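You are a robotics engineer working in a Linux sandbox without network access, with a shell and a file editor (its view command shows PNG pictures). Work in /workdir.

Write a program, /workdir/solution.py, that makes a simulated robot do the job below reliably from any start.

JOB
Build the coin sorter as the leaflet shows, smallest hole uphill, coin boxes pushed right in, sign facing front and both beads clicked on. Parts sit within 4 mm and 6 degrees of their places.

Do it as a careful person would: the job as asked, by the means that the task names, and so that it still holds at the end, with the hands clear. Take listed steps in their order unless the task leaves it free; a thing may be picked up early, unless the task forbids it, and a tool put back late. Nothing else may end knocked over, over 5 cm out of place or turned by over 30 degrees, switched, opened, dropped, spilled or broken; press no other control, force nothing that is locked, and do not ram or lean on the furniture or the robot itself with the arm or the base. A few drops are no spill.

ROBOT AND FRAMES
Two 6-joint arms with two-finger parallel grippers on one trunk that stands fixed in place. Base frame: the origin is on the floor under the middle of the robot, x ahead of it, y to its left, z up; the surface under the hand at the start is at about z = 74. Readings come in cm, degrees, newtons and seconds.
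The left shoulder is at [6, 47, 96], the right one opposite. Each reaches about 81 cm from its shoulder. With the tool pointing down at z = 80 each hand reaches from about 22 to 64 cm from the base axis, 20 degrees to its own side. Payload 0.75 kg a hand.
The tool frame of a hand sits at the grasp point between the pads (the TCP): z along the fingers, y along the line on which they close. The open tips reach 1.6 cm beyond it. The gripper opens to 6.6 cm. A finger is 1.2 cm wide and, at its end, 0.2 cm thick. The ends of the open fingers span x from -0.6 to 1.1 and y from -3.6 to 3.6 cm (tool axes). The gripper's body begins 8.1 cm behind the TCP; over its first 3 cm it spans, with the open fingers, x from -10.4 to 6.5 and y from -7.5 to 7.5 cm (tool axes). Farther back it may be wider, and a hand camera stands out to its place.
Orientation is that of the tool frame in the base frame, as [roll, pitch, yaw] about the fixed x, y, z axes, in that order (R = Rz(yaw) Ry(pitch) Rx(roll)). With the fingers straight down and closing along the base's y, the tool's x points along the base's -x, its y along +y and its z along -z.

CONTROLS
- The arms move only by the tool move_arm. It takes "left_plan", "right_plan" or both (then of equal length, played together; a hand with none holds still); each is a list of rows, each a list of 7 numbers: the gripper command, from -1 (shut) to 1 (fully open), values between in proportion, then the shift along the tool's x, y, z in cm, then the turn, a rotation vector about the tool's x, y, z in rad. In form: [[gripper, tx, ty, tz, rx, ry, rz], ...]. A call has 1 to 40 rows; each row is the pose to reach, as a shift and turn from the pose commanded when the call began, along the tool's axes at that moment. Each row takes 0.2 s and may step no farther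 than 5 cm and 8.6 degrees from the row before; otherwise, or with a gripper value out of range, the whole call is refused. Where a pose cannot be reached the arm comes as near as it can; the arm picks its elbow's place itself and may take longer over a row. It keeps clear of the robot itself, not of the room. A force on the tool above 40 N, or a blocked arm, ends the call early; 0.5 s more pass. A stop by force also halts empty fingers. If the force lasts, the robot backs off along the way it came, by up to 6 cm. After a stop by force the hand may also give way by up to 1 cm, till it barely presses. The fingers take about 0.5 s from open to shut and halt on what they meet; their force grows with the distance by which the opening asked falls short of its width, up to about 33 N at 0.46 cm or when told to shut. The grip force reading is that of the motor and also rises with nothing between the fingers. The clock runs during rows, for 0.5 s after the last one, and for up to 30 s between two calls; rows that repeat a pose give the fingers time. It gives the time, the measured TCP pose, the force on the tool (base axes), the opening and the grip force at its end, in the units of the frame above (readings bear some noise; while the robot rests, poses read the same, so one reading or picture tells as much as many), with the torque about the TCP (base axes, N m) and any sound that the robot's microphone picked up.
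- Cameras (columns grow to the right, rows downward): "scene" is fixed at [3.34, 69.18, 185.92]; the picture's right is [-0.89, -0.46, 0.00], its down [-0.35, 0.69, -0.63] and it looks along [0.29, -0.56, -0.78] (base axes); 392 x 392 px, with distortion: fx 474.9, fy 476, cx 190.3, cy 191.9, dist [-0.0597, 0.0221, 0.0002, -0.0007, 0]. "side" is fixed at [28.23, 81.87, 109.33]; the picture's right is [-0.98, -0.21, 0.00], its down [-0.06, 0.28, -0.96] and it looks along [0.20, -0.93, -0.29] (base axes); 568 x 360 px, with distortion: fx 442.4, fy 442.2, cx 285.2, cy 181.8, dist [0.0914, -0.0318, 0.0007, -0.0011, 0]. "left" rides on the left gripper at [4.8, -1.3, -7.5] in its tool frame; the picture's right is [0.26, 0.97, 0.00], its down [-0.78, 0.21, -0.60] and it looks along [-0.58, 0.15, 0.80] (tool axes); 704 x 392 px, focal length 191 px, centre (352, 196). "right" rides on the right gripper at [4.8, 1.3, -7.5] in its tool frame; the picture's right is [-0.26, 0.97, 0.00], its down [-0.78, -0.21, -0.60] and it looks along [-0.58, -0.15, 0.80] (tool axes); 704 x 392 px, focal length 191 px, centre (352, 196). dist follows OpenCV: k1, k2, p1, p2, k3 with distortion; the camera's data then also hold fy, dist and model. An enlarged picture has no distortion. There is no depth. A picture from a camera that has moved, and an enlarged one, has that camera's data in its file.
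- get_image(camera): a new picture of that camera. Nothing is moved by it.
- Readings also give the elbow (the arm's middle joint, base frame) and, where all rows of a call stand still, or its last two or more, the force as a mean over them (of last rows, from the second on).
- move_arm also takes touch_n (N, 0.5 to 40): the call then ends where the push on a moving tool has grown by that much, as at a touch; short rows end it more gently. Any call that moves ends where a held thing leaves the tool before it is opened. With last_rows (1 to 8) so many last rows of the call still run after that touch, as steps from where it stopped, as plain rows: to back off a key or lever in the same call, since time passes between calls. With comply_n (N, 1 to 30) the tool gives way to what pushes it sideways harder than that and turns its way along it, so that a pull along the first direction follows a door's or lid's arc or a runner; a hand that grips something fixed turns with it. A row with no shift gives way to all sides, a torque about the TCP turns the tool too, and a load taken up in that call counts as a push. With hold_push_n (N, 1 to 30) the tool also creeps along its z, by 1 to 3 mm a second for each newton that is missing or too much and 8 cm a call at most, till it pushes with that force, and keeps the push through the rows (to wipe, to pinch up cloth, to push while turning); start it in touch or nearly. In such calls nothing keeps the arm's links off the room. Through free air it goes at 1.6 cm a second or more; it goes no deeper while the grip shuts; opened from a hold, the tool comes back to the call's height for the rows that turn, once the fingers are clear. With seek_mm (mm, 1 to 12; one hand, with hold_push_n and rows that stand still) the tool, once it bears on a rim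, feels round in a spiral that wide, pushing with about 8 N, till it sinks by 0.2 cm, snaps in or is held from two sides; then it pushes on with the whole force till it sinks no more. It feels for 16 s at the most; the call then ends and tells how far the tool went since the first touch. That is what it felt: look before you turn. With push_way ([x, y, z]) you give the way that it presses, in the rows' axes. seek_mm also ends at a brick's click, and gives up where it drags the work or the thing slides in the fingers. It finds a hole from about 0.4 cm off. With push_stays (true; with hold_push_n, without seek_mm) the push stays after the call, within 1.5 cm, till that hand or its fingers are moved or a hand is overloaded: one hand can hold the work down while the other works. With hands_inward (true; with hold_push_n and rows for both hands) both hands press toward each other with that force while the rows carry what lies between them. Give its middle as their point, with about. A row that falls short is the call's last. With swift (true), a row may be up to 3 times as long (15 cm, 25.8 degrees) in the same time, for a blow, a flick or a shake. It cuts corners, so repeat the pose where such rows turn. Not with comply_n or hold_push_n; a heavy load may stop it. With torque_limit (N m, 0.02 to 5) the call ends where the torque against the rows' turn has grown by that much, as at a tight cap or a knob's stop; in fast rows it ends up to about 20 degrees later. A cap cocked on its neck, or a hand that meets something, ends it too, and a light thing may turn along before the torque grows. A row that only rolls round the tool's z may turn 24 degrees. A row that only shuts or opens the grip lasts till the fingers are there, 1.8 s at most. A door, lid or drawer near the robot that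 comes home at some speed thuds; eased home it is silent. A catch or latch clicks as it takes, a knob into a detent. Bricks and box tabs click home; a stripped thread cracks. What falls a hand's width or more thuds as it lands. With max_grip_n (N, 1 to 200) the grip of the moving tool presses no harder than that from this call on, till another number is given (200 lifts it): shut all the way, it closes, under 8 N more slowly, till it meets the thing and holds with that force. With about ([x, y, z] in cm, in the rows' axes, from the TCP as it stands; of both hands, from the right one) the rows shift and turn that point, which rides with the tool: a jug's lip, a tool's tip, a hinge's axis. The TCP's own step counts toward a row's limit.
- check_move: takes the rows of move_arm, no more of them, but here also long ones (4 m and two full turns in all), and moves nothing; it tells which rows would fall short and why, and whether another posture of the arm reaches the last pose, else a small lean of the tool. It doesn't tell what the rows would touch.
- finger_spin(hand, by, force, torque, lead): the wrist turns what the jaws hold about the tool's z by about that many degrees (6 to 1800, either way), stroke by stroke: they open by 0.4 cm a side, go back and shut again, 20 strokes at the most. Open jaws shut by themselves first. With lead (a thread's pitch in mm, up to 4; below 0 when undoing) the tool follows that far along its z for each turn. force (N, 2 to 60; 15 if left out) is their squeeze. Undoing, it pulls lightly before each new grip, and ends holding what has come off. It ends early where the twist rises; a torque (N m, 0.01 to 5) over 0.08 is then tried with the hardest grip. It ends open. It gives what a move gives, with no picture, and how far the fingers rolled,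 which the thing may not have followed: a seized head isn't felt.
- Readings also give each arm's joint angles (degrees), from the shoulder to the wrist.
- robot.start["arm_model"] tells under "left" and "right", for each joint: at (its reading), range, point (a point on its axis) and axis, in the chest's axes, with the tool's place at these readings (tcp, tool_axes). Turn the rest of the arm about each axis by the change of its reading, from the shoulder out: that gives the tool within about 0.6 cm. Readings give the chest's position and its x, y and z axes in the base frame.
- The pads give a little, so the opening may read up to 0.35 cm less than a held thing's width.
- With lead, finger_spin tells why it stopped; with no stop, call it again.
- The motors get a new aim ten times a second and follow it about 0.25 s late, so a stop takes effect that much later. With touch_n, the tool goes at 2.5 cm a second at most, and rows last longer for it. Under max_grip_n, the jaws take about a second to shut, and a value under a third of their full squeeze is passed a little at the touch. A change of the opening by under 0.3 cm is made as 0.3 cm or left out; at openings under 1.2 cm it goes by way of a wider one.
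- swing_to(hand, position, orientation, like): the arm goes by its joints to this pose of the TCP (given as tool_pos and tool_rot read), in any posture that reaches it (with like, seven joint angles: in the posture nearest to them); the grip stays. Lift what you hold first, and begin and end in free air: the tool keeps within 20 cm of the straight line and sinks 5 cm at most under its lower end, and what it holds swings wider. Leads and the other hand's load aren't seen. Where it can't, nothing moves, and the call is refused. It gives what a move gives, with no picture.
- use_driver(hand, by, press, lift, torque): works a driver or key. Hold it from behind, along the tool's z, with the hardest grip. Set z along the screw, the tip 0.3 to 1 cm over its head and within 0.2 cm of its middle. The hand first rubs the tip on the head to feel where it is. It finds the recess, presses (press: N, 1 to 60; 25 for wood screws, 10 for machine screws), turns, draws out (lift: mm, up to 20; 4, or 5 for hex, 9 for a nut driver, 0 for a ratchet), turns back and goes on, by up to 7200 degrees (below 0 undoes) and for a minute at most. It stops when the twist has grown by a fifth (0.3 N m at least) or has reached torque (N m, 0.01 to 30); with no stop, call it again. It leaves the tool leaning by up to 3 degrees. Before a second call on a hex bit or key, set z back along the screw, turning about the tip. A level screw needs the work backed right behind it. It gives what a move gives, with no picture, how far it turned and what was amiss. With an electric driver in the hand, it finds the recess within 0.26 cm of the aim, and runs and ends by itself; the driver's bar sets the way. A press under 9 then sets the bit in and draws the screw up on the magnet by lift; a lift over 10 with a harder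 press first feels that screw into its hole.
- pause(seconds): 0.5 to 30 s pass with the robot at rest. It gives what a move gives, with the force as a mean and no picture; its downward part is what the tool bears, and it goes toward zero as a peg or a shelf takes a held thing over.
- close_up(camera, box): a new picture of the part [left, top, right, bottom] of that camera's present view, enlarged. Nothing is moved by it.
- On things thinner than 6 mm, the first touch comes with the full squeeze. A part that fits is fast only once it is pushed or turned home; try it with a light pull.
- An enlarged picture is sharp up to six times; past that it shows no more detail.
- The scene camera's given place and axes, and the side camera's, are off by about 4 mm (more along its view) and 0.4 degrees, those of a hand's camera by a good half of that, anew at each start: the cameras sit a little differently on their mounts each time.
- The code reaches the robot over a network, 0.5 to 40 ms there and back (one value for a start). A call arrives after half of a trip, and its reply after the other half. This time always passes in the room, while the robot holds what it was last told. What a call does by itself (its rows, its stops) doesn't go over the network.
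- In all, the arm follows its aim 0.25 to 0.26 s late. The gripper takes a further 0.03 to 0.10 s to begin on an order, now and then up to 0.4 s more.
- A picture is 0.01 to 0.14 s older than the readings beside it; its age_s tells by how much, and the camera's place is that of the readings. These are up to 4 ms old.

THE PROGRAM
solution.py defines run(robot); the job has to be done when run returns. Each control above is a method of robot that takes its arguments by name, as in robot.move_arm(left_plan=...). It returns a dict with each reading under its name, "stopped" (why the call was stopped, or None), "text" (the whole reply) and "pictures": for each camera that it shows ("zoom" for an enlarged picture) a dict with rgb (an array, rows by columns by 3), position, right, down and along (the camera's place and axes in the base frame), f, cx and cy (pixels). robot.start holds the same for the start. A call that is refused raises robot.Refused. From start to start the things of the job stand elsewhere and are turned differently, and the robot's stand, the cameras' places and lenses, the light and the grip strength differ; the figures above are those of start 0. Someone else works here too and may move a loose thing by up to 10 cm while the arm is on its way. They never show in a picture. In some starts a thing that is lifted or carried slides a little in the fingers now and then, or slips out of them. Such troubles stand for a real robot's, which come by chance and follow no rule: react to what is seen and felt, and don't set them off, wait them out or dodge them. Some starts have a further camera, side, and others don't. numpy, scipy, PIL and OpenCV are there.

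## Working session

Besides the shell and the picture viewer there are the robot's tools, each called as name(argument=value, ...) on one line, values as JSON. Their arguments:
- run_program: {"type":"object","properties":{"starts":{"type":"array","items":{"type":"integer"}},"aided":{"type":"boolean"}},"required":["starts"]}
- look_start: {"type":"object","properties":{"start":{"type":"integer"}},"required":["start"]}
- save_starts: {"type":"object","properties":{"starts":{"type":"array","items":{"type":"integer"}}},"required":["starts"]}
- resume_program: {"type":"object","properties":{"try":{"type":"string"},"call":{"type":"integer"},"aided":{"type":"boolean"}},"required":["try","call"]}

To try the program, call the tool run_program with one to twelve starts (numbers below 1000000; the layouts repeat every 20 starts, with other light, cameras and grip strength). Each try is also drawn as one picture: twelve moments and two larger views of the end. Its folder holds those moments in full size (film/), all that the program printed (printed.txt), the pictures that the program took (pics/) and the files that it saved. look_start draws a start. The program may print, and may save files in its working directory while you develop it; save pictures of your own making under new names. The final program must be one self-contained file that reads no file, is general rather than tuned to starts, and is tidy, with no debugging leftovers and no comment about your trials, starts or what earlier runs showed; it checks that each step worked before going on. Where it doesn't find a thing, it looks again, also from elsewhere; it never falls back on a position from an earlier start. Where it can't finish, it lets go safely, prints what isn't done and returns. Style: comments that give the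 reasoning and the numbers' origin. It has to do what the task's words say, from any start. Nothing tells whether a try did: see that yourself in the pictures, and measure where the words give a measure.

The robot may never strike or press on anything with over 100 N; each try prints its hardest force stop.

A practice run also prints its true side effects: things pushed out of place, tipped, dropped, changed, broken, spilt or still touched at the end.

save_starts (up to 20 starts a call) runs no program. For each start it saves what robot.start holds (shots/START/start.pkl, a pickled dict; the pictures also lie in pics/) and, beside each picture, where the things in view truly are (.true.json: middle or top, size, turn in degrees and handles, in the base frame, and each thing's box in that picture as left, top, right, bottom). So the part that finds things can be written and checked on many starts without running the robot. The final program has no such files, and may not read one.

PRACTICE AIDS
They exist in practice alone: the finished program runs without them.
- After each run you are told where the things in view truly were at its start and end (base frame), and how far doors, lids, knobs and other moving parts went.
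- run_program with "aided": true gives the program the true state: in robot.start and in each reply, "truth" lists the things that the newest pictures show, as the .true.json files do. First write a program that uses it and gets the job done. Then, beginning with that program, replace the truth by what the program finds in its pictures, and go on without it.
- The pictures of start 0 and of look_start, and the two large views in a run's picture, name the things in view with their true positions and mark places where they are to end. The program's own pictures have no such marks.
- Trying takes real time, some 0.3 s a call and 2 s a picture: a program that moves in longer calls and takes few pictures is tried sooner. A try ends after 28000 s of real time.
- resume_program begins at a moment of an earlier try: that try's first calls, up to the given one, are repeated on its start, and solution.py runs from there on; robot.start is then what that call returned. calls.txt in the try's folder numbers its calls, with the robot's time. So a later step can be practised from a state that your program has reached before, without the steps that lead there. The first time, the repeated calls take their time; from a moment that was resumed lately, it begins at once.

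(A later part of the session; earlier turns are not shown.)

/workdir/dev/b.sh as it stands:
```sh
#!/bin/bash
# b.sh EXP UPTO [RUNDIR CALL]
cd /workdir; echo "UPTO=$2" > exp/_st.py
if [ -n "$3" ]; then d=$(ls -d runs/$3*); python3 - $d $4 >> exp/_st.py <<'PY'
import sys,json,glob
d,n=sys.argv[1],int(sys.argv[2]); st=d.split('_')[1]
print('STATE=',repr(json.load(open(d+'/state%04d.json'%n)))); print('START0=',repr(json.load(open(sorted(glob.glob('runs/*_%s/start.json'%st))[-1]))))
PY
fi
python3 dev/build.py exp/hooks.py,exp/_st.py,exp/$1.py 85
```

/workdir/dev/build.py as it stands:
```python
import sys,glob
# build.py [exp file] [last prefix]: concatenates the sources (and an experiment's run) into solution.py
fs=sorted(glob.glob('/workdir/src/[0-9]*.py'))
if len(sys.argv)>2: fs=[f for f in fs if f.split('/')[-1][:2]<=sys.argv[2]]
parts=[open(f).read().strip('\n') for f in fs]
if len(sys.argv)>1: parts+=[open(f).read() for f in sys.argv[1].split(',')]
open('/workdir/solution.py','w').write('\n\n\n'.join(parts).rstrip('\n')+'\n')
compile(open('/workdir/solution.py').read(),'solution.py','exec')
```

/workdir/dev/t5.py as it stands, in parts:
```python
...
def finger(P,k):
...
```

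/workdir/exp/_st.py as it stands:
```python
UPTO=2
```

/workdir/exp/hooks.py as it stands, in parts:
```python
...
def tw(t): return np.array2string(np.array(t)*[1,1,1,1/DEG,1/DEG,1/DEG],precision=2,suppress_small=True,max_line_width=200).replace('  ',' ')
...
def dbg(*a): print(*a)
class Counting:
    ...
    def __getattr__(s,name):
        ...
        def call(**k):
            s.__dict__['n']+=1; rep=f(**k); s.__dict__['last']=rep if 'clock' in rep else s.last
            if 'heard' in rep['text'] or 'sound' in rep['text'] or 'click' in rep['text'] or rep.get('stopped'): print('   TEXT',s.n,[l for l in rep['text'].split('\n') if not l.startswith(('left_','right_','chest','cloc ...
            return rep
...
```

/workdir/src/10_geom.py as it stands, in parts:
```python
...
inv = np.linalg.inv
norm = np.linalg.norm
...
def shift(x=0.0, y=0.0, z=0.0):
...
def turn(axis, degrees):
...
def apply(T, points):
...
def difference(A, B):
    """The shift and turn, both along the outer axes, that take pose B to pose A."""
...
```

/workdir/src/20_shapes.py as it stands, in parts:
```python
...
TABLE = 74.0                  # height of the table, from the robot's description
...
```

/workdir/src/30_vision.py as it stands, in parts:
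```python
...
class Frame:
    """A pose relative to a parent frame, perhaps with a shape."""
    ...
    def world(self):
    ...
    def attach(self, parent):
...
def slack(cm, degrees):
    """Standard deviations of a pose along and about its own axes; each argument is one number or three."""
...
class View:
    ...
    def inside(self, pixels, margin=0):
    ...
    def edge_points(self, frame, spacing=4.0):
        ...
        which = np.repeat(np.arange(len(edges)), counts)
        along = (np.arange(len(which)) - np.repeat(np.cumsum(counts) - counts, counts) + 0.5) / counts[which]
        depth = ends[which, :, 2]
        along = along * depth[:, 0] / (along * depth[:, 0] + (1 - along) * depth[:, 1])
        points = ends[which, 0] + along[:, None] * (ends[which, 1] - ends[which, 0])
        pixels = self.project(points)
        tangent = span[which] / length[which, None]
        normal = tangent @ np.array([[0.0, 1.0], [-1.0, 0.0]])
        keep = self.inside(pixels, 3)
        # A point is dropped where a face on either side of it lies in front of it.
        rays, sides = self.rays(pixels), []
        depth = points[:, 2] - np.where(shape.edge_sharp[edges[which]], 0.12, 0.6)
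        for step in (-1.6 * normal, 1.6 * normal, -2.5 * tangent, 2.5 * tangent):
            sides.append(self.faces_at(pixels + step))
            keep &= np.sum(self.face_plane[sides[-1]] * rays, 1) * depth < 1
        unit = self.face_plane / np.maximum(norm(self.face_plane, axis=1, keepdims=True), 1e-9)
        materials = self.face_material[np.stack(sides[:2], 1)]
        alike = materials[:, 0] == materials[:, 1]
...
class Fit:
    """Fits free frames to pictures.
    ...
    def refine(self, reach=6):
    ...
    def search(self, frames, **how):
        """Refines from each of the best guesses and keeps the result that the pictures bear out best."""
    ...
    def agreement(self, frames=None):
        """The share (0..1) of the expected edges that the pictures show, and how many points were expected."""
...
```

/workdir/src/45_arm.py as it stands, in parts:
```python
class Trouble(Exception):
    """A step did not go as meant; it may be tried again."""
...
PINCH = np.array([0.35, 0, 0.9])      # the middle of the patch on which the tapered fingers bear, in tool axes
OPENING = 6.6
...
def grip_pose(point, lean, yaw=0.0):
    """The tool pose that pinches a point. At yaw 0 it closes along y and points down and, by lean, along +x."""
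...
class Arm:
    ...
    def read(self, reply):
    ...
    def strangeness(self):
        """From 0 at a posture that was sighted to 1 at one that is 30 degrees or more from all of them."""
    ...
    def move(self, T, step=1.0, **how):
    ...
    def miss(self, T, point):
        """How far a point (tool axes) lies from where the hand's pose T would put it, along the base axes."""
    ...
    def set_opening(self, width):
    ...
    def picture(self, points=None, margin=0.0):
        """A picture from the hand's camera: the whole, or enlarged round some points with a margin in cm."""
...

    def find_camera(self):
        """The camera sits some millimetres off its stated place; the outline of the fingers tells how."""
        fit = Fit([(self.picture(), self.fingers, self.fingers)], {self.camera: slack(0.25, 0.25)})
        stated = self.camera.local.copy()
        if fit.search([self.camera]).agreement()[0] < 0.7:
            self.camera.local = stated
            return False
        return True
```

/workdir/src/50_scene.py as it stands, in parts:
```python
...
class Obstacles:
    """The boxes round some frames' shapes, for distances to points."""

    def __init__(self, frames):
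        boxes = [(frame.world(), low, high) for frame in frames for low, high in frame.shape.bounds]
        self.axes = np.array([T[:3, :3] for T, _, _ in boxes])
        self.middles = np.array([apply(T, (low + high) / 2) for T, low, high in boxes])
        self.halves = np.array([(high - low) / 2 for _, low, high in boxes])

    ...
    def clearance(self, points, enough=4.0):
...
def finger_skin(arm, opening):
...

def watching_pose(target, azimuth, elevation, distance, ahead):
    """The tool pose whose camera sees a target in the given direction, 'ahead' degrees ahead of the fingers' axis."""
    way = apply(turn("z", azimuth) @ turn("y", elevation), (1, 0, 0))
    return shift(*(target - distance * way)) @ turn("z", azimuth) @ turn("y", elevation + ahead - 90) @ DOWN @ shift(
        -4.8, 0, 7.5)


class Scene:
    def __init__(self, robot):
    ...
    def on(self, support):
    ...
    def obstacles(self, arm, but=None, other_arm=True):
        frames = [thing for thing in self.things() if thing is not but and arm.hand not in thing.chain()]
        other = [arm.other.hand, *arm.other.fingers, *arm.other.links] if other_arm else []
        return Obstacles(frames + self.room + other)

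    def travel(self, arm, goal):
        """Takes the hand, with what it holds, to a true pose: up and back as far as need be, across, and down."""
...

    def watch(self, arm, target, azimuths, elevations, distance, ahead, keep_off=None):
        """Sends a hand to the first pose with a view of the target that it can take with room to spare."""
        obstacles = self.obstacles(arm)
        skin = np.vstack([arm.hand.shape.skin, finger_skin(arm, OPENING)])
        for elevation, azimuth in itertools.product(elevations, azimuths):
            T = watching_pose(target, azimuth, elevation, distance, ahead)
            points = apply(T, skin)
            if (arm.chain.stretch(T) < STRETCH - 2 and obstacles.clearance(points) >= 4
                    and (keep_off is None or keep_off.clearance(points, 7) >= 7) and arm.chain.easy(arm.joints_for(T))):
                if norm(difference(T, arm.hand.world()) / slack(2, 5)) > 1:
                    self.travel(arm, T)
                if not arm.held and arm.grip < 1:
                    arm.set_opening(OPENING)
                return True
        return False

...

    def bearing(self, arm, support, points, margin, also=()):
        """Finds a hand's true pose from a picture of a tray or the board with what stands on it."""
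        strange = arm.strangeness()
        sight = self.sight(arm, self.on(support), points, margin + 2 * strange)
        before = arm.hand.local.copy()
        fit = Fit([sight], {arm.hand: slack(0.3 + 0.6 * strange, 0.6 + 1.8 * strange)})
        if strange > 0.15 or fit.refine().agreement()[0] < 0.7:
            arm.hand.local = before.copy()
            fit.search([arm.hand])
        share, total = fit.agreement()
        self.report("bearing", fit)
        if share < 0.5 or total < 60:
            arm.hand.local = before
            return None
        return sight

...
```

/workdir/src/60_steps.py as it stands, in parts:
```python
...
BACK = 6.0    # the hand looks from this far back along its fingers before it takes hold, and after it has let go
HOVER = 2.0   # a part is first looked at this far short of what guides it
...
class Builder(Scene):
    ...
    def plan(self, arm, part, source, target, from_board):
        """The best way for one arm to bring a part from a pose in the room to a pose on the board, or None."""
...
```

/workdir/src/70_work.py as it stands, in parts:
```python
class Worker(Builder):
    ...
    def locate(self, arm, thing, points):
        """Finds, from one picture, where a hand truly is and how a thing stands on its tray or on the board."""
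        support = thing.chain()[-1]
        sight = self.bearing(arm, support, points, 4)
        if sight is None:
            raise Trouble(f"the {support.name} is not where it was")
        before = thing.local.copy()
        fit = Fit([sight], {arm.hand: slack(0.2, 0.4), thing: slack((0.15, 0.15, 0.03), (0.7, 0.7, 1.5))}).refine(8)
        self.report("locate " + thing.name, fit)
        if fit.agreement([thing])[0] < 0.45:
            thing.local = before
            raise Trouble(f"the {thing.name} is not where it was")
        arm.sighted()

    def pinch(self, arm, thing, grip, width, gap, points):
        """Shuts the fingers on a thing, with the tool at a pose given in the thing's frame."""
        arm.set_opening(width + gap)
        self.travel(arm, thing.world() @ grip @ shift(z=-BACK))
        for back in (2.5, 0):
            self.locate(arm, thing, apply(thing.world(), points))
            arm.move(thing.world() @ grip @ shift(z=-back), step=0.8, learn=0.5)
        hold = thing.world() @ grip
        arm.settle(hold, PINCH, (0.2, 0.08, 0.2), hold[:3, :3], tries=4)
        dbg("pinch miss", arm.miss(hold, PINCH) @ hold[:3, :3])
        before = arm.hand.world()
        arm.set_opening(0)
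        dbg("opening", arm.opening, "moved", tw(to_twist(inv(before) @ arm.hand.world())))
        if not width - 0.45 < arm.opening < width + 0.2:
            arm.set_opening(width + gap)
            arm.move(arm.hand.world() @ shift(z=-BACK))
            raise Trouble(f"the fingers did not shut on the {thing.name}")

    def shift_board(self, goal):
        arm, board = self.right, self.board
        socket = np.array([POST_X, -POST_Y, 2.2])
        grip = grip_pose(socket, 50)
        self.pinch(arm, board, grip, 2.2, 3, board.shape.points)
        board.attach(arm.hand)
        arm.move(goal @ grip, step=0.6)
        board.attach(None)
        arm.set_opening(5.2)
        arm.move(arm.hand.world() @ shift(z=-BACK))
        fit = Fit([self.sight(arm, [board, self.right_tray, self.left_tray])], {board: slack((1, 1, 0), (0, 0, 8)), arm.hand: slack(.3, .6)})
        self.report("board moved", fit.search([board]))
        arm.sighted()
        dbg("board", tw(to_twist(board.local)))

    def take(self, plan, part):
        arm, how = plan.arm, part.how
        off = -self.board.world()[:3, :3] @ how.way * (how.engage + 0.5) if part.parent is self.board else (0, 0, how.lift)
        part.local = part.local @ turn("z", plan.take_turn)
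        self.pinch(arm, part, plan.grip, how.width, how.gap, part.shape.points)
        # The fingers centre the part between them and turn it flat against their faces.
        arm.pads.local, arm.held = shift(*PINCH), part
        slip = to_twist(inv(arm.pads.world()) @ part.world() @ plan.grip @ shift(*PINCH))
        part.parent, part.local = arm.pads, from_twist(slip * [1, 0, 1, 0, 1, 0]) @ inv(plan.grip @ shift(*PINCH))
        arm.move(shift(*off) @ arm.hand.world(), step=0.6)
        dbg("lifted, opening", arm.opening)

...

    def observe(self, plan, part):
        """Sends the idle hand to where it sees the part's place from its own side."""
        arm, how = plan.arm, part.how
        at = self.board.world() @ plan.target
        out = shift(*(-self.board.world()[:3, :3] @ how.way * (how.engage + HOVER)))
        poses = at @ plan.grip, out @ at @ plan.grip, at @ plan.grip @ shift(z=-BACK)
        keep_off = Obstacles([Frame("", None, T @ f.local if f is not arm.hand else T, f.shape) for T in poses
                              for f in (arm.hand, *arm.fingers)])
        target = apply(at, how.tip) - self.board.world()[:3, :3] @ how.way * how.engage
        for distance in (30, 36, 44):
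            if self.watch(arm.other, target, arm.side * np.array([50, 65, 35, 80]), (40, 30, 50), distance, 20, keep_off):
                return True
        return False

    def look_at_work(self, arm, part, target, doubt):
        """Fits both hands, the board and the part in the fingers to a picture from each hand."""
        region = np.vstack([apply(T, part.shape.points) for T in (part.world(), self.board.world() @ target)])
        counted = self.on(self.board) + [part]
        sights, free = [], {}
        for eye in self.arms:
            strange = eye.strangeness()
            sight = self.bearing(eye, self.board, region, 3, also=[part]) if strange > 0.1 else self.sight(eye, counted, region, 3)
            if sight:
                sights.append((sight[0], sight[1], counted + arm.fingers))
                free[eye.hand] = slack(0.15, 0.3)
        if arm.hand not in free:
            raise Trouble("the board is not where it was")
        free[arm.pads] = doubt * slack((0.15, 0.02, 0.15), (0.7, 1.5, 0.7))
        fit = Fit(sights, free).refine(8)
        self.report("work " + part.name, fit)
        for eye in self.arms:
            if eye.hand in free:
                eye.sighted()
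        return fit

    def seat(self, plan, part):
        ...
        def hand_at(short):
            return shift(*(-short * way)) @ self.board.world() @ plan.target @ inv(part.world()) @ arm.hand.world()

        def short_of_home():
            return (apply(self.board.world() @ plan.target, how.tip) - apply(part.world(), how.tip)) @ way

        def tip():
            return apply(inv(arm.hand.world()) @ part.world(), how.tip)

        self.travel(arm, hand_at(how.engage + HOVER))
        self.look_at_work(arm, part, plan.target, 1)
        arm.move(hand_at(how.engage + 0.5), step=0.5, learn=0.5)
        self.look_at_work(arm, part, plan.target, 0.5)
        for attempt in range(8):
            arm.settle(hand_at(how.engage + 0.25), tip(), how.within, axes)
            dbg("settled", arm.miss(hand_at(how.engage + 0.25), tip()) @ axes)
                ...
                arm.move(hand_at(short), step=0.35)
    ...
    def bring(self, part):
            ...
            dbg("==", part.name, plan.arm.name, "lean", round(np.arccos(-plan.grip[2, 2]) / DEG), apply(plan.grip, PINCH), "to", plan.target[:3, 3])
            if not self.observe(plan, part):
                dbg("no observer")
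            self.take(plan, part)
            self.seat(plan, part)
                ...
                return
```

View /workdir/pics/a.png

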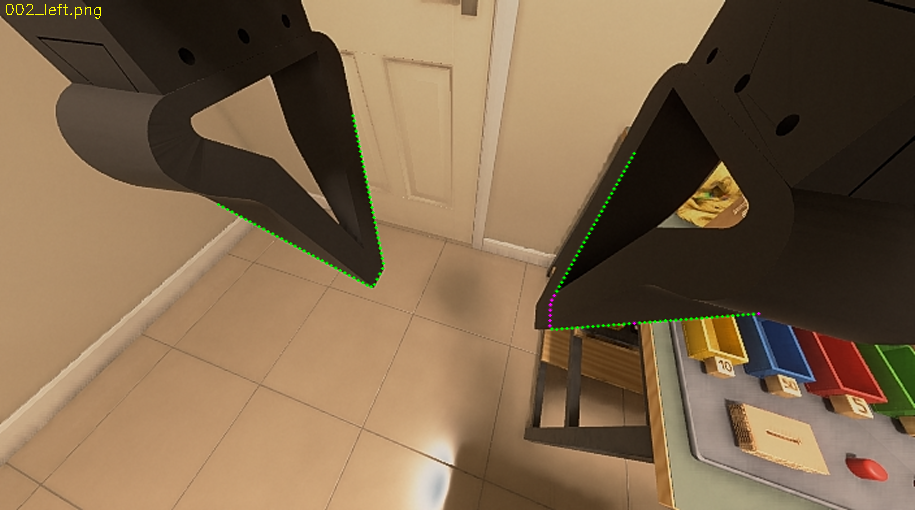

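```bash
cd /workdir && python3 - <<'EOF'
def sub(f,a,b):
    s=open(f).read(); assert s.count(a)==1,(f,a,s.count(a)); open(f,'w').write(s.replace(a,b))
s=open('src/45_arm.py').read()
s=s[:s.index('    def find_camera(self):')]+'''    def find_camera(self):
        """The camera sits some millimetres off its stated place; the outline of the fingers tells how.

        At a single opening, a finger's inner edge can pass for its outline, so three are fitted together.
        """
        sights = []
        for width in (1.6, 4.0, OPENING):
            self.set_opening(width)
            fingers = [Frame("finger", self.hand, finger.local, finger.shape) for finger in self.fingers]
            sights.append((self.picture(), fingers, fingers))
        stated = self.camera.local.copy()
        fit = Fit(sights, {self.camera: slack(0.25, 0.25)}).search([self.camera], keep=6)
        dbg("camera", tw(difference(self.camera.local, stated)), fit.agreement())
        if fit.agreement()[0] < 0.7:
            self.camera.local = stated
        return fit.agreement()[0] >= 0.7
'''
open('src/45_arm.py','w').write(s)
sub('src/30_vision.py','        keep = self.inside(pixels, 3)\n','        keep = self.inside(pixels, 3) & (points[:, 2] > 3.5)   # nearer to the lens, a hair\'s breadth is many pixels\n')
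sub('src/50_scene.py','''    def bearing(self, arm, support, points, margin, also=()):
        """Finds a hand's true pose from a picture of a tray or the board with what stands on it."""
        strange = arm.strangeness()
        sight = self.sight(arm, self.on(support), points, margin + 2 * strange)
        before = arm.hand.local.copy()
        fit = Fit([sight], {arm.hand: slack(0.3 + 0.6 * strange, 0.6 + 1.8 * strange)})
        if strange > 0.15 or fit.refine().agreement()[0] < 0.7:
''','''    def bearing(self, arm, support, points, margin):
        """Finds a hand's true pose from a picture of a tray or the board with what stands on it."""
        strange = arm.strangeness()
        sight = self.sight(arm, self.on(support), points, margin + 2 * strange)
        before = arm.hand.local.copy()
        fit = Fit([sight], {arm.hand: slack(0.2 + 0.7 * strange, 0.4 + 2 * strange)})
        if strange > 0.3 or fit.refine().agreement()[0] < 0.7:
''')
sub('src/70_work.py','''        poses = at @ plan.grip, out @ at @ plan.grip, at @ plan.grip @ shift(z=-BACK)
''','''        holds = at @ plan.grip, part.world() @ turn("z", plan.take_turn) @ plan.grip
        poses = [T for hold in holds for T in (hold, out @ hold, hold @ shift(z=-BACK))]
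''')
sub('src/70_work.py','''            strange = eye.strangeness()
            sight = self.bearing(eye, self.board, region, 3, also=[part]) if strange > 0.1 else self.sight(eye, counted, region, 3)
            if sight:
                sights.append((sight[0], sight[1], counted + arm.fingers))
''','''            sight = self.bearing(eye, self.board, region, 3) if eye.strangeness() > 0.3 else self.sight(eye, counted, region, 3)
            if sight:
                sights.append((sight[0], sight[1], counted))
''')
sub('src/70_work.py','slack((0.15, 0.02, 0.15), (0.7, 1.5, 0.7))','slack((0.2, 0.06, 0.2), (0.8, 2.0, 0.8))')
sub('src/70_work.py','''        before = arm.hand.world()
        arm.set_opening(0)
''','''        if norm(arm.miss(hold, PINCH)) > 0.6:
            arm.move(arm.hand.world() @ shift(z=-BACK))
            raise Trouble(f"the hand does not get to the {thing.name}")
        before = arm.hand.world()
        arm.set_opening(0)
''')
sub('src/70_work.py','thing: slack((0.15, 0.15, 0.03), (0.7, 0.7, 1.5))}','thing: slack((0.08, 0.08, 0.03), 1.0)}')
sub('src/70_work.py','''        board.attach(None)
''','''        board.parent, board.local = None, goal
''')
EOF
dev/b.sh e5 6
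```

```text
(no output)
```

run_program(starts=[1])

```text
start 1: the program ran to its end; ended at 191 s after 111 calls; force stops 1, the hardest at 40 N; side effects: none; picture: runs/016_start1/film.png
truly, at the start (base frame, cm): stop wall middle [47.6, -36.7, 77.7], turned -93.0 degrees; upright rib middle [66.0, 18.7, 81.0], turned -90.0 degrees; upright rib middle [66.0, 33.7, 80.5], turned -90.0 degrees; upright rib middle [66.0, 13.7, 80.1], turned -90.0 degrees; upright rib middle [66.0, 23.7, 79.6], turned -90.0 degrees; upright rib middle [66.0, 28.7, 79.6], turned -90.0 degrees; holed ramp middle [42.1, -36.4, 75.6], turned -93.0 degrees; side rail middle [63.0, -37.5, 80.0], turned -93.0 degrees; side rail middle [58.2, -37.3, 80.0], turned -93.0 degrees; coin slot block middle [43.2, 29.7, 75.6], turned 0.0 degrees; coin box middle [53.7, 20.3, 76.1], turned -90.0 degrees; coin box middle [53.7, 33.9, 76.1], turned -90.0 degrees; coin box middle [53.7, 13.5, 76.1], turned -90.0 degrees; coin box middle [53.7, 27.1, 76.1], turned -90.0 degrees; sign post middle [68.4, -32.8, 84.1], turned -93.0 degrees; sign post middle [67.8, -42.8, 84.1], turned -93.0 degrees
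truly, at the end (base frame, cm): stop wall middle [54.4, -6.0, 77.5], turned -92.0 degrees; upright rib middle [66.0, 18.7, 81.0], turned -90.0 degrees; upright rib middle [66.1, 33.7, 80.5], turned -90.0 degrees; upright rib middle [66.0, 13.7, 80.1], turned -90.0 degrees; upright rib middle [66.0, 23.7, 79.6], turned -90.0 degrees; upright rib middle [49.5, -0.7, 79.4], turned -92.0 degrees; holed ramp middle [41.9, -36.4, 75.6], turned -93.0 degrees; side rail middle [62.8, -37.5, 80.0], turned -93.0 degrees; side rail middle [58.0, -37.3, 80.0], turned -93.0 degrees; coin slot block middle [43.2, 29.7, 75.6], turned 0.0 degrees; coin box middle [53.7, 20.3, 76.1], turned -90.0 degrees; coin box middle [53.8, 33.9, 76.1], turned -90.0 degrees; coin box middle [53.7, 13.5, 76.1], turned -90.0 degrees; coin box middle [53.7, 27.1, 76.1], turned -90.0 degrees; sign post middle [68.1, -32.8, 84.1], turned -93.0 degrees; sign post middle [67.6, -42.8, 84.1], turned -93.0 degrees

  #20 bearing 0.78/767 left ha[ 0.43 0.4 -0.27 0.54 -0.22 0.11]
  #21 locate rib 5 0.80/767 left ha[ 0.01 -0.01 -0.  -0.06 -0.05 -0.01] rib 5[-0.  -0.  0.  0.09 0.36 0.02] rib 5 0.82/194
  #22 bearing 0.83/608 left ha[ 0.08 0.05 -0.01 -0.07 -0.21 -0.04]
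  #23 locate rib 5 0.83/610 left ha[0.  0.01 0.  0.13 0.09 0.06] rib 5[ 0.06 0.01 -0.03 -0.12 0.06 -0.2 ] rib 5 0.84/216
pinch miss [-0.02  0.07  0.04]
opening 0.49 moved [-0.09 -0.1 -0.03 -0.05 -0.3  0.14]
lifted, opening 0.49
  #24 bearing 0.87/406 left ha[ 0.61 -0.03 0.14 -0.08 -0.18 -0.47]
  #25 bearing 0.86/463 right h[ 0.14 0.13 0.02 0.37 -0.03 0.64]
  #26 work rib 5 0.86/1163 left ha[ 0.02 0.  -0.03 -0.04 -0.09 -0.03] right h[-0.  -0.  0.01 -0.  0.  0.03] pads[-0.05 0.01 -0.09 -0.24 -0.47 -0.25] rib 5 0.86/299
  #27 work rib 5 0.83/1099 left ha[ 0.01 0.04 -0.01 -0.11 -0.15 0.02] right h[ 0.01 -0.06 0.03 -0.18 0.04 -0.05] pads[-0.01 0.  -0.01 0.02 0.12 -0.05] rib 5 0.86/333
settled [-0.04 -0.01 -0.01]
 in 0.0 [-0.03  0.03  0.05]  0.24 -0.12 -0.04]
pushed [-0.   -0.06  0.04]
  #28 work rib 5 0.82/1052 left ha[-0.  0.01 0.01 0.17 0.22 -0.07] right h[ 0.  -0.01 -0.02 0.01 -0.09 -0. ] pads[ 0.  -0.  0.  -0.34 -0.05 0.28] rib 5 0.78/312
seen [-0.01 -0.03 0.03 0.44 0.06 -0.26]
  #29 bearing 0.83/824 left ha[ 0.03 -0.12 0.01 -0.06 -0.02 0.03]
  #30 locate rib 5 0.84/821 left ha[-0.01 -0.02 -0.  -0.04 0.02 0.02] rib 5[ 0.02 -0.01 -0.01 0.18 0.27 -0.27] rib 5 0.82/211
left at [ 0.02 -0.01 -0.01 0.18 0.27 -0.27]
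-- checkpoint 100 clock 164 cpu 15
== rib 5 right lean 50 [0.   0.   5.49] to [  0.  -10.4   0. ]
no observer
  #31 bearing 0.78/788 right h[ 0.14 -0.03 0.04 -0.21 -0.22 0.28]
  #32 locate rib 5 0.79/786 right h[ 0.01 -0.01 0.  -0.04 -0.04 -0.02] rib 5[ 0.12 0.03 -0.02 -0.04 -0.34 0.03] rib 5 0.76/234
  #33 bearing 0.77/804 right h[-0.03 -0.01 -0.02 -0.05 -0.06 0.03]
  #34 locate rib 5 0.79/810 right h[-0.  0.  0.  0.01 0.01 0.01] rib 5[ 0.07 0.02 -0.02 -0.05 -0.01 -0.1 ] rib 5 0.80/251
   TEXT 111 ["right joints allow a turn about the tool's z of: [60.0, 0.0]", 'stops so far: 1, the hardest at 40 N', 'stopped in row 9 (right hand): the force on the tool passed its limit at 40 N (the readings are from after the stop) (hand on the other arm); the commanded pose is now the measured one']
TROUBLE the right arm was stopped: stopped in row 9 (right hand): the force on the tool passed its limit at 40 N (the readings are from after the stop) (hand on the other arm); the commanded pose is now the measured one
```

```bash
cd /workdir && grep -v -e '#.* bearing' -e '#.* locate' -e lifted runs/016_start1/printed.txt | cut -c1-200 | head -120
```

```text
camera [ 0.05 -0.1  0.11 0.09 0.1 -0.31] (np.float64(0.9077905503068431), np.float64(307.0))
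camera [ 0.22 -0.09 0.26 0.1 -0.04 -0.09] (np.float64(0.9226248791136409), np.float64(346.0))
  #0 find right tray 0.82/613 right t[ 7.26 3.71 -0.  -0.  -0.  -1.02] right h[ 0.08 -0.06 -0.26 -0.59 0.54 -0.03]
  #1 find board 0.97/164 board[ 7.79 4.28 0.  -0.  0.  1.61] right h[ 0.24 -0.03 0.18 0.05 -0.02 0.41]
  #2 find board 0.95/205 board[ 0.08 0.03 -0.  -0.  0.  -0.46] left ha[ 0.29 -0.85 -0.44 -0.17 -0.08 -4.03]
  #3 find left tray 0.85/522 left tr[ 7.49 3.94 -0.  0.  -0.  0.08] left ha[-0.03 -0.13 -0.5  0.5  0.41 0.01]
-- checkpoint 25 clock 37 cpu 4
pinch miss [-0.03  0.06  0.08]
opening 2.17 moved [-0.13 0.01 0.03 -0.19 -0.31 -0.31]
  #8 board moved 0.87/456 board[ 0.4 -0.05 0.  -0.  0.  -1.54] right h[ 0.13 0.05 -0.  0.1 -0.32 0.7 ]
board [48.9 -5.74 75.4 -0.  0.  -1.54]
-- checkpoint 37 clock 59 cpu 6
== stop wall right lean 40 [ 0.  -2.5  3.4] to [5.05 0.   0.  ]
pinch miss [-0.    0.03 -0.04]
opening 0.49 moved [ 0.02 0.03 0.06 -0.1 -0.11 -0.22]
  #15 work stop wall 0.93/936 left ha[-0. -0. -0. -0. 0. -0.] right h[ 0.  0.  0.02 0.01 -0.03 0.03] pads[-0.  -0.03 -0.08 0.29 1.58 0.13] stop wall 0.86/333
  #16 work stop wall 0.93/1105 left ha[-0.01 -0.02 -0.01 -0.06 -0.01 0. ] right h[-0.  -0.02 -0.04 0.03 0.05 0.07] pads[-0.02 -0.  0.02 -0.13 -0.01 0.07] stop wall 0.86/464
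settled [-0.02 -0.02  0.07]
 in 0.0 [-0.   -0.03 -0.01] 1 -0.11 0.03 0.21]
pushed [ 0.   -0.01 -0.01]
  #17 work stop wall 0.90/1071 left ha[-0.02 0.02 0.  -0.01 -0.05 -0.06] right h[-0.01 -0.02 0.02 0.02 0.05 0.01] pads[ 0.02 -0.  -0.  0.28 0.03 0.04] stop wall 0.80/377
seen [ 0.05 -0.01 -0.03 -0.19 -0.03 -0.19]
left at [ 0.03 0.11 -0.01 0.59 0.4 -0.01]
-- checkpoint 66 clock 112 cpu 10
== rib 5 left lean 40 [0.   0.   5.49] to [0.  5.2 0. ]
pinch miss [-0.02  0.07  0.04]
opening 0.49 moved [-0.09 -0.1 -0.03 -0.05 -0.3  0.14]
  #26 work rib 5 0.86/1163 left ha[ 0.02 0.  -0.03 -0.04 -0.09 -0.03] right h[-0.  -0.  0.01 -0.  0.  0.03] pads[-0.05 0.01 -0.09 -0.24 -0.47 -0.25] rib 5 0.86/299
  #27 work rib 5 0.83/1099 left ha[ 0.01 0.04 -0.01 -0.11 -0.15 0.02] right h[ 0.01 -0.06 0.03 -0.18 0.04 -0.05] pads[-0.01 0.  -0.01 0.02 0.12 -0.05] rib 5 0.86/333
settled [-0.04 -0.01 -0.01]
 in 0.0 [-0.03  0.03  0.05]  0.24 -0.12 -0.04]
pushed [-0.   -0.06  0.04]
  #28 work rib 5 0.82/1052 left ha[-0.  0.01 0.01 0.17 0.22 -0.07] right h[ 0.  -0.01 -0.02 0.01 -0.09 -0. ] pads[ 0.  -0.  0.  -0.34 -0.05 0.28] rib 5 0.78/312
seen [-0.01 -0.03 0.03 0.44 0.06 -0.26]
left at [ 0.02 -0.01 -0.01 0.18 0.27 -0.27]
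-- checkpoint 100 clock 164 cpu 15
== rib 5 right lean 50 [0.   0.   5.49] to [  0.  -10.4   0. ]
no observer
   TEXT 111 ["right joints allow a turn about the tool's z of: [60.0, 0.0]", 'stops so far: 1, the hardest at 40 N', 'stopped in row 9 (right hand): the force on the tool passed its limit at 40 N (the
TROUBLE the right arm was stopped: stopped in row 9 (right hand): the force on the tool passed its limit at 40 N (the readings are from after the stop) (hand on the other arm); the commanded pose is n
```

```bash
cd /workdir && python3 - <<'EOF'
def sub(f,a,b):
    s=open(f).read(); assert s.count(a)==1,(f,a,s.count(a)); open(f,'w').write(s.replace(a,b))
s=open('src/70_work.py').read()
a=s.index('    def observe(self'); b=s.index('    def look_at_work(')
s=s[:a]+'''    def observe(self, arm, target, poses):
        """Sends the idle hand to where it sees a point from its own side, clear of the working hand's poses."""
        for distance in (30, 36, 44, 52):
            if self.watch(arm.other, target, arm.side * np.array([50, 65, 35, 80]), (40, 30, 50, 60), distance, 20,
                          swept(arm, poses)):
                return True
        return False

'''+s[b:]
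open('src/70_work.py','w').write(s)
sub('src/70_work.py','''        arm.set_opening(width + gap)
        self.travel(''','''        self.make_way(arm, [thing.world() @ grip @ shift(z=-back) for back in (0, BACK)])
        arm.set_opening(width + gap)
        self.travel(''')
sub('src/70_work.py','''        self.travel(arm, hand_at(how.engage + HOVER))
''','''        poses = [hand_at(how.engage + HOVER), hand_at(0), hand_at(0) @ shift(z=-BACK)]
        self.make_way(arm, poses)
        self.travel(arm, poses[0])
        if not self.observe(arm, apply(self.board.world() @ plan.target, how.tip) - way * how.engage, poses):
            dbg("no observer")
''')
sub('src/70_work.py','''            if not self.observe(plan, part):
                dbg("no observer")
''','')
sub('src/70_work.py','''        self.pinch(arm, part, plan.grip, how.width''','''        self.make_way(arm, [shift(*off) @ part.world() @ plan.grip])
        self.pinch(arm, part, plan.grip, how.width''')
sub('src/50_scene.py','''    def __init__(self, frames):
        boxes = [(frame.world(), low, high) for frame in frames for low, high in frame.shape.bounds]
''','''    def __init__(self, frames, wide_berth=()):
        boxes = [(frame.world(), low, high) for frame in frames for low, high in frame.shape.bounds]
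        boxes += [(frame.world(), low - 1.5, high + 1.5) for frame in wide_berth for low, high in frame.shape.bounds]
''')
sub('src/50_scene.py','return Obstacles(frames + self.room + other)','return Obstacles(frames + self.room, other)')
sub('src/50_scene.py','''def watching_pose(''','''def swept(arm, poses):
    """The room that a hand takes up at some poses."""
    return Obstacles([Frame("hand", None, T @ inv(arm.hand.world()) @ frame.world(), frame.shape)
                      for T in poses for frame in (arm.hand, *arm.fingers)])


def watching_pose(''')
sub('src/50_scene.py','''    def watch(self, arm,''','''    def park(self, arm):
        """Takes a hand back toward its shoulder, high above its tray."""
        self.travel(arm, grip_pose((34, 33 * arm.side, TABLE + 27), 15, -10 * arm.side))

    def make_way(self, arm, poses):
        """Parks the other hand if it is near any of this hand's coming poses."""
        other = arm.other
        skin = apply(other.hand.world(), np.vstack([other.hand.shape.skin, finger_skin(other, other.opening)]))
        if swept(arm, poses).clearance(skin, 6) < 6:
            self.park(other)

    def watch(self, arm,''')
sub('src/50_scene.py','''        before = arm.hand.local.copy()
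        fit = Fit([sight], {arm.hand: slack(0.2 + 0.7 * strange, 0.4 + 2 * strange)})
        if strange > 0.3 or fit.refine().agreement()[0] < 0.7:
            arm.hand.local = before.copy()
''','''        before = arm.hand.local.copy(), support.local.copy()
        # The trays and the board lie loose, and each part that is drawn out or set in may shift them a little.
        fit = Fit([sight], {arm.hand: slack(0.2 + 0.7 * strange, 0.4 + 2 * strange),
                            support: slack((0.15, 0.15, 0), (0, 0, 0.4))})
        if strange > 0.3 or fit.refine().agreement()[0] < 0.7:
            arm.hand.local, support.local = before[0].copy(), before[1].copy()
''')
sub('src/50_scene.py','''            arm.hand.local = before
            return None''','''            arm.hand.local, support.local = before
            return None''')
sub('exp/hooks.py',"if not l.startswith(('left_','right_','chest','clock'))]","if not l.startswith(('left','right','chest','clock','stops'))]")
EOF
dev/b.sh e5 7 016_start1 100; ls runs/016_start1/*.json
```

```text
runs/016_start1/start.json
runs/016_start1/state0025.json
runs/016_start1/state0037.json
runs/016_start1/state0066.json
runs/016_start1/state0100.json
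```

resume_program(try="016_start1", call=100)

```text
start 1: the program ran to its end; ended at 575 s after 247 calls; force stops 0; side effects: none; picture: runs/017_start1/film.png
truly, at the start (base frame, cm): stop wall middle [47.6, -36.7, 77.7], turned -93.0 degrees; upright rib middle [66.0, 18.7, 81.0], turned -90.0 degrees; upright rib middle [66.0, 33.7, 80.5], turned -90.0 degrees; upright rib middle [66.0, 13.7, 80.1], turned -90.0 degrees; upright rib middle [66.0, 23.7, 79.6], turned -90.0 degrees; upright rib middle [66.0, 28.7, 79.6], turned -90.0 degrees; holed ramp middle [42.1, -36.4, 75.6], turned -93.0 degrees; side rail middle [63.0, -37.5, 80.0], turned -93.0 degrees; side rail middle [58.2, -37.3, 80.0], turned -93.0 degrees; coin slot block middle [43.2, 29.7, 75.6], turned 0.0 degrees; coin box middle [53.7, 20.3, 76.1], turned -90.0 degrees; coin box middle [53.7, 33.9, 76.1], turned -90.0 degrees; coin box middle [53.7, 13.5, 76.1], turned -90.0 degrees; coin box middle [53.7, 27.1, 76.1], turned -90.0 degrees; sign post middle [68.4, -32.8, 84.1], turned -93.0 degrees; sign post middle [67.8, -42.8, 84.1], turned -93.0 degrees
truly, at the end (base frame, cm): stop wall middle [54.3, -6.0, 77.5], turned -92.0 degrees; upright rib middle [49.6, 4.5, 80.8], turned -92.0 degrees; upright rib middle [49.4, -0.7, 80.3], turned -92.0 degrees; upright rib middle [49.2, -5.8, 79.9], turned -92.0 degrees; upright rib middle [49.0, -11.0, 79.5], turned -92.0 degrees; upright rib middle [48.9, -16.3, 79.4], turned -92.0 degrees; holed ramp middle [49.2, -4.0, 85.2], turned -92.0 degrees; side rail middle [62.8, -37.5, 80.0], turned -93.0 degrees; side rail middle [58.0, -37.3, 80.0], turned -93.0 degrees; coin slot block middle [43.2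, 29.8, 75.6], turned 0.0 degrees; coin box middle [53.7, 20.3, 76.1], turned -90.0 degrees; coin box middle [53.7, 33.9, 76.1], turned -90.0 degrees; coin box middle [53.7, 13.5, 76.1], turned -90.0 degrees; coin box middle [53.7, 27.1, 76.1], turned -90.0 degrees; sign post middle [68.1, -32.8, 84.1], turned -93.0 degrees; sign post middle [67.6, -42.8, 84.1], turned -93.0 degrees
1 0.78/1589 left ha[-0.  -0.02 0.01 -0.02 -0.01 0.03] right h[ 0.05 0.03 -0.01 -0.  -0.03 -0.1 ] pads[-0.  -0.  -0.04 -0.07 -0.21 0.05] rib 1 0.78/335
settled [ 0.05  0.03 -0.03]
 in 0.0 [-0.02  0.07  0.07]  0.05 -0.18 -0.23]
pushed [0.08 0.06 0.02]
  #92 work rib 1 0.79/1518 left ha[-0.01 -0.13 0.01 -0.36 -0.16 0.01] right h[-0.05 -0.01 0.06 -0.08 0.11 0.17] pads[ 0.01 0.  0.02 0.14 0.87 -0.13] rib 1 0.79/323
seen [-0.02 -0.06 -0.  0.33 0.5  0.03]
  #93 bearing 0.77/784 left ha[ 0.04 -0.04 -0.1  0.11 0.25 -0.03] board[ 0.01 0.  -0.  -0.  -0.  -0.01]
  #94 locate rib 1 0.78/782 left ha[-0.05 -0.03 0.05 -0.05 0.11 0.08] rib 1[ 0.05 -0.03 -0.  -0.07 0.65 -0.08] rib 1 0.84/213
left at [ 0.05 -0.03 -0.  -0.07 0.65 -0.08]
-- checkpoint 316 clock 521 cpu 23
== ramp right lean 25 [0.   0.9  0.45] to [0.   1.78 9.09]
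  #95 bearing 0.89/588 right h[-0.11 -0.07 -0.11 0.21 -0.04 -0.63] right t[-0.  -0.  -0.  0.  0.  -0.01]
  #96 locate ramp 0.89/590 right h[ 0.03 0.02 -0.02 -0.04 0.  -0.11] ramp[-0.02 -0.03 -0.  0.05 -0.27 0.09] ramp 0.91/190
  #97 bearing 0.83/338 right h[-0.01 -0.02 -0.12 -0.62 0.57 0.13] right t[-0.  0.  -0.  0.  -0.  -0.02]
  #98 locate ramp 0.87/333 right h[-0.01 -0.05 0.06 0.09 0.06 0.03] ramp[ 0.04 0.  -0.02 -0.45 0.75 0.15] ramp 0.92/128
pinch miss [-0.02 -0.02  0.08]
opening 3.69 moved [-0.01 -0.05 0.  0.  0.  0. ]
lifted, opening 3.69
  #99 bearing 0.77/895 left ha[-0.28 0.09 0.13 0.05 0.45 0.08] board[-0.01 0.01 -0.  -0.  -0.  0.02]
  #100 bearing 0.83/149 right h[ 0.1 -0.04 0.03 -0.32 0.25 0.02] board[-0. 0. 0. 0. -0. -0.]
  #101 work ramp 0.80/1537 left ha[ 0.01 -0.01 -0.  -0.01 -0.01 0. ] right h[ 0.01 -0.01 -0.03 0.01 -0.14 0.1 ] pads[-0.01 -0.07 -0.03 0.29 -0.02 0.38] ramp 0.86/480
  #102 work ramp 0.79/1829 left ha[ 0.01 -0.01 0.02 -0.02 0.07 -0.03] right h[ 0.  0.01 0.02 -0.01 -0.04 -0.16] pads[ 0.  0.  -0.01 -0.01 0.14 0.05] ramp 0.86/625
settled [ 0.02 -0.03 -0.01]
 in 0.0 [0.07 0.12 0.01] 1 0.08 0.02 -0.26]
pushed [-0.    0.01  0.03]
  #103 work ramp 0.74/1969 left ha[-0.02 0.13 0.03 0.18 -0.03 0.03] right h[ 0.02 -0.11 0.02 -0.01 0.16 0.31] pads[ 0.  0.  0.02 0.03 0.29 -0.07] ramp 0.85/632
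seen [ 0.1  0.  -0.  -0.26 0.07 -0.33]
  #104 bearing 0.80/479 right h[ 0.1  0.09 -0.04 0.23 -0.38 0.03] board[ 0.01 0.01 0.  -0.  0.  0.02]
  #105 locate ramp 0.84/478 right h[ 0.04 -0.11 -0.01 -0.52 -0.35 0.01] ramp[ 0.08 -0.01 0.02 0.42 -0.36 0.04] ramp 0.89/190
left at [ 0.08 -0.01 0.02 0.42 -0.36 -0.03]
-- checkpoint 347 clock 575 cpu 27
```

```bash
cd /workdir && cat > dev/p.sh <<'EOF'
#!/bin/bash
grep -v -e '#.* bearing' -e '#.* locate' -e lifted -e '#.* work' -e '^opening' -e '^pushed' /workdir/runs/$1*/printed.txt | cut -c1-${2:-170}
EOF
chmod +x dev/p.sh; dev/p.sh 017
```

```text
== rib 5 right lean 50 [0.   0.   5.49] to [  0.  -10.4   0. ]
pinch miss [ 0.09 -0.05  0.05]
settled [-0.05  0.01 -0.01]
 in 0.0 [ 0.02 -0.06  0.1 ] -0.31 -0.06 -0.11]
seen [-0.02 -0.  0.02 -0.01 0.08 -0.07]
left at [ 0.09 -0.07 -0.02 0.17 0.33 -0.26]
-- checkpoint 136 clock 230 cpu 4
== rib 4 left lean 40 [0.  0.  6.4] to [0.  5.2 0. ]
pinch miss [0.08 0.01 0.01]
settled [ 0.1  -0.01 -0.05]
 in 0.0 [0.   0.03 0.11] 11 0.19 0.03 0.36]
seen [-0.03 -0.  0.02 0.07 0.07 0.3 ]
left at [ 0.09 0.01 -0.03 -0.21 -0.06 0.08]
-- checkpoint 170 clock 290 cpu 9
== rib 4 right lean 50 [0.  0.  6.4] to [ 0.  -5.2  0. ]
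pinch miss [-0.12  0.    0.  ]
settled [-0.05  0.03 -0.02]
 in 0.0 [ 0.01 -0.04  0.05]  -0.06 0.28 -0.18]
seen [ 0.02 -0.02 -0.  0.05 0.44 0.31]
left at [ 0.02 -0.04 -0.02 0.83 0.55 0.04]
-- checkpoint 202 clock 347 cpu 12
== rib 3 left lean 55 [-1.2   0.    7.32] to [0. 0. 0.]
pinch miss [0.05 0.06 0.15]
settled [-0.06  0.17 -0.05]
 in 0.0 [ 0.19 -0.3   0.83] -0.05 -0.51 -0.19]
settled [-0.1  0.  -0.1]
 in 0.0 [ 0.05  0.04 -0.02] 02 0.03 0.01 0.23]
seen [ 0.01 -0.1 -0.04 -0.86 0.5  0.26]
left at [ 0.09 -0.05 -0.02 0.14 0.4 -0. ]
-- checkpoint 248 clock 421 cpu 16
== rib 2 left lean 40 [0.   0.   8.24] to [0.  5.2 0. ]
pinch miss [ 0.06  0.03 -0.04]
settled [-0.08  0.   -0.03]
 in 0.0 [-0.02  0.04  0.19]  -0.25 -0.12 0.22]
seen [ 0.01 0.03 -0.  -1.07 -0.17 0.42]
left at [ 0.05 -0.02 -0.  0.58 0.18 0.22]
-- checkpoint 282 clock 475 cpu 19
== rib 1 left lean 45 [0.   0.   9.15] to [ 0.  10.4  0. ]
pinch miss [ 0.04 -0.07  0.07]
settled [ 0.05  0.03 -0.03]
 in 0.0 [-0.02  0.07  0.07]  0.05 -0.18 -0.23]
seen [-0.02 -0.06 -0.  0.33 0.5  0.03]
left at [ 0.05 -0.03 -0.  -0.07 0.65 -0.08]
-- checkpoint 316 clock 521 cpu 23
== ramp right lean 25 [0.   0.9  0.45] to [0.   1.78 9.09]
pinch miss [-0.02 -0.02  0.08]
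settled [ 0.02 -0.03 -0.01]
 in 0.0 [0.07 0.12 0.01] 1 0.08 0.02 -0.26]
seen [ 0.1  0.  -0.  -0.26 0.07 -0.33]
left at [ 0.08 -0.01 0.02 0.42 -0.36 -0.03]
-- checkpoint 347 clock 575 cpu 27
```

```bash
cd /workdir
dev/b.sh e5 30 017_start1 347
```

```text
(no output)
```

resume_program(try="017_start1", call=347)

```text
start 1: the program ran to its end; ended at 834 s after 152 calls; force stops 0; side effects: cs box blue broken; picture: runs/018_start1/film.png
truly, at the start (base frame, cm): stop wall middle [47.6, -36.7, 77.7], turned -93.0 degrees; upright rib middle [66.0, 18.7, 81.0], turned -90.0 degrees; upright rib middle [66.0, 33.7, 80.5], turned -90.0 degrees; upright rib middle [66.0, 13.7, 80.1], turned -90.0 degrees; upright rib middle [66.0, 23.7, 79.6], turned -90.0 degrees; upright rib middle [66.0, 28.7, 79.6], turned -90.0 degrees; holed ramp middle [42.1, -36.4, 75.6], turned -93.0 degrees; side rail middle [63.0, -37.5, 80.0], turned -93.0 degrees; side rail middle [58.2, -37.3, 80.0], turned -93.0 degrees; coin slot block middle [43.2, 29.7, 75.6], turned 0.0 degrees; coin box middle [53.7, 20.3, 76.1], turned -90.0 degrees; coin box middle [53.7, 33.9, 76.1], turned -90.0 degrees; coin box middle [53.7, 13.5, 76.1], turned -90.0 degrees; coin box middle [53.7, 27.1, 76.1], turned -90.0 degrees; sign post middle [68.4, -32.8, 84.1], turned -93.0 degrees; sign post middle [67.8, -42.8, 84.1], turned -93.0 degrees
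truly, at the end (base frame, cm): stop wall middle [54.3, -6.0, 77.5], turned -92.0 degrees; upright rib middle [49.6, 4.5, 80.8], turned -92.0 degrees; upright rib middle [49.4, -0.7, 80.3], turned -92.0 degrees; upright rib middle [49.2, -5.8, 79.9], turned -92.0 degrees; upright rib middle [49.0, -11.0, 79.5], turned -92.0 degrees; upright rib middle [48.9, -16.3, 79.4], turned -92.0 degrees; holed ramp middle [49.3, -4.3, 85.2], turned -92.0 degrees; side rail middle [46.4, -4.9, 84.9], turned -92.0 degrees; side rail middle [52.1, -5.1, 84.9], turned -92.0 degrees; coin slot block middle [49.6, 4.7, 90.0], turned -93.0 degrees; coin box middle [53.7, 20.3, 76.1], turned -90.0 degrees; coin box middle [53.7, 33.9, 76.1], turned -90.0 degrees; coin box middle [53.7, 13.5, 76.1], turned -90.0 degrees; coin box middle [48.9, 2.1, 77.4], turned -91.0 degrees; sign post middle [68.0, -32.9, 84.1], turned -93.0 degrees; sign post middle [67.4, -42.8, 84.1], turned -93.0 degrees
t tr[ 0.  -0.01 0.  0.  0.  0.04]
  #144 locate blue box 0.71/541 left ha[-0.01 0.08 -0.02 0.4  0.11 0.24] blue bo[-0.01 0.03 0.01 0.01 -0.  -0.4 ] blue box 0.86/154
pinch miss [0.01 0.08 0.07]
   TEXT 459 ['heard: crack']
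opening 1.37 moved [ 0.02 -0.03 -0.01 0.29 -0.08 0.07]
lifted, opening 1.33
  #145 bearing 0.88/414 left ha[ 0.39 -0.29 -0.02 -0.18 0.46 -0.48] board[ 0.01 0.01 0.  0.  0.  -0.04]
  #146 bearing 0.71/900 right h[ 0.08 0.15 -0.15 0.38 -0.2  0.31] board[ 0.01 0.  -0.  -0.  0.  0.05]
  #147 work blue box 0.69/1635 left ha[ 0.01 0.01 0.03 0.02 -0.1  0.01] right h[ 0.02 0.01 -0.02 0.03 -0.01 0.04] pads[-0.  0.03 -0.09 1.8  1.07 -0.79] blue box 0.39/320
  #148 work blue box 0.65/1648 left ha[ 0.02 0.11 0.03 0.16 -0.01 0.04] right h[ 0.06 0.01 -0.07 0.12 -0.08 -0.05] pads[-0.02 0.  0.05 0.88 0.55 0.15] blue box 0.37/392
settled [ 0.02 -0.01  0.11]
 in 8.19 [-0.02  0.1  -0.  ] 2 0.29 -0.08 0.07]
 in 6.82 [0.06 0.2  0.16] 4 0.18 -0.09 0.01]
 in 5.46 [ 0.18  0.13 -0.03] 4 0.23 -0.04 0.12]
 in 4.09 [0.09 0.1  0.  ] 1 0.32 -0.08 0.11]
 in 2.73 [-0.02 -0.08  0.03] 1 0.35 -0.11 0.02]
 in 1.36 [0.15 0.12 0.07] 6 0.33 -0.04 0.15]
 in 0.0 [0.16 0.01 0.23]  0.39 -0.27 -0.06]
pushed [ 0.17 -0.01  0.23]
  #149 bearing 0.78/371 left ha[ 0.05 0.07 0.04 -0.07 0.19 -0.12] board[ 0. -0. 0. 0. -0. -0.]
  #150 work blue box 0.68/1547 left ha[-0.  0.01 0.02 0.02 -0.06 -0.03] right h[-0.09 -0.02 0.04 -0.07 0.21 -0.12] pads[ 0.  -0.01 0.03 -0.38 -1.75 0.84] blue box 0.55/162
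seen [ 0.24 0.08 0.27 1.07 -1.87 -0.23]
  #151 bearing 0.72/730 left ha[-0.03 0.04 -0.03 0.3  0.09 0.02] board[ 0.  -0.  -0.  0.  -0.  0.03]
  #152 locate blue box 0.74/722 left ha[ 0.01 -0.01 0.  -0.06 -0.08 -0.03] blue bo[ 0.09 -0.02 0.03 -0.31 0.25 0.22] blue box 0.51/177
left at [ 0.09 -0.02 0.03 -0.31 0.25 0.22]
-- checkpoint 485 clock 800 cpu 28
== blue box right lean 45 [-5.6  0.   1.7] to [ 0.25 -7.8   0.  ]
  #153 bearing 0.73/808 right h[ 0.05 0.04 0.03 0.06 -0.42 0.03] board[ 0.  -0.  0.  0.  0.  0.01]
  #154 locate blue box 0.76/808 right h[ 0.01 -0.  -0.01 -0.03 -0.08 -0.01] blue bo[ 0.18 0.01 -0.  0.16 -0.38 -0.42] blue box 0.50/177
  #155 bearing 0.70/746 right h[-0.01 -0.02 0.01 -0.  -0.04 -0.01] board[-0. 0. 0. 0. 0. -0.]
  #156 locate blue box 0.71/750 right h[ 0.  0.  -0.  0.  -0.03 0. ] blue bo[ 0.11 0.04 -0.01 0.18 -0.24 0.25] blue box 0.48/159
pinch miss [ 0.15  0.08 -0.02]
opening 1.33 moved [ 0.01 0.05 0.02 -0.13 0.01 0.07]
TROUBLE the fingers did not shut on the blue box
```

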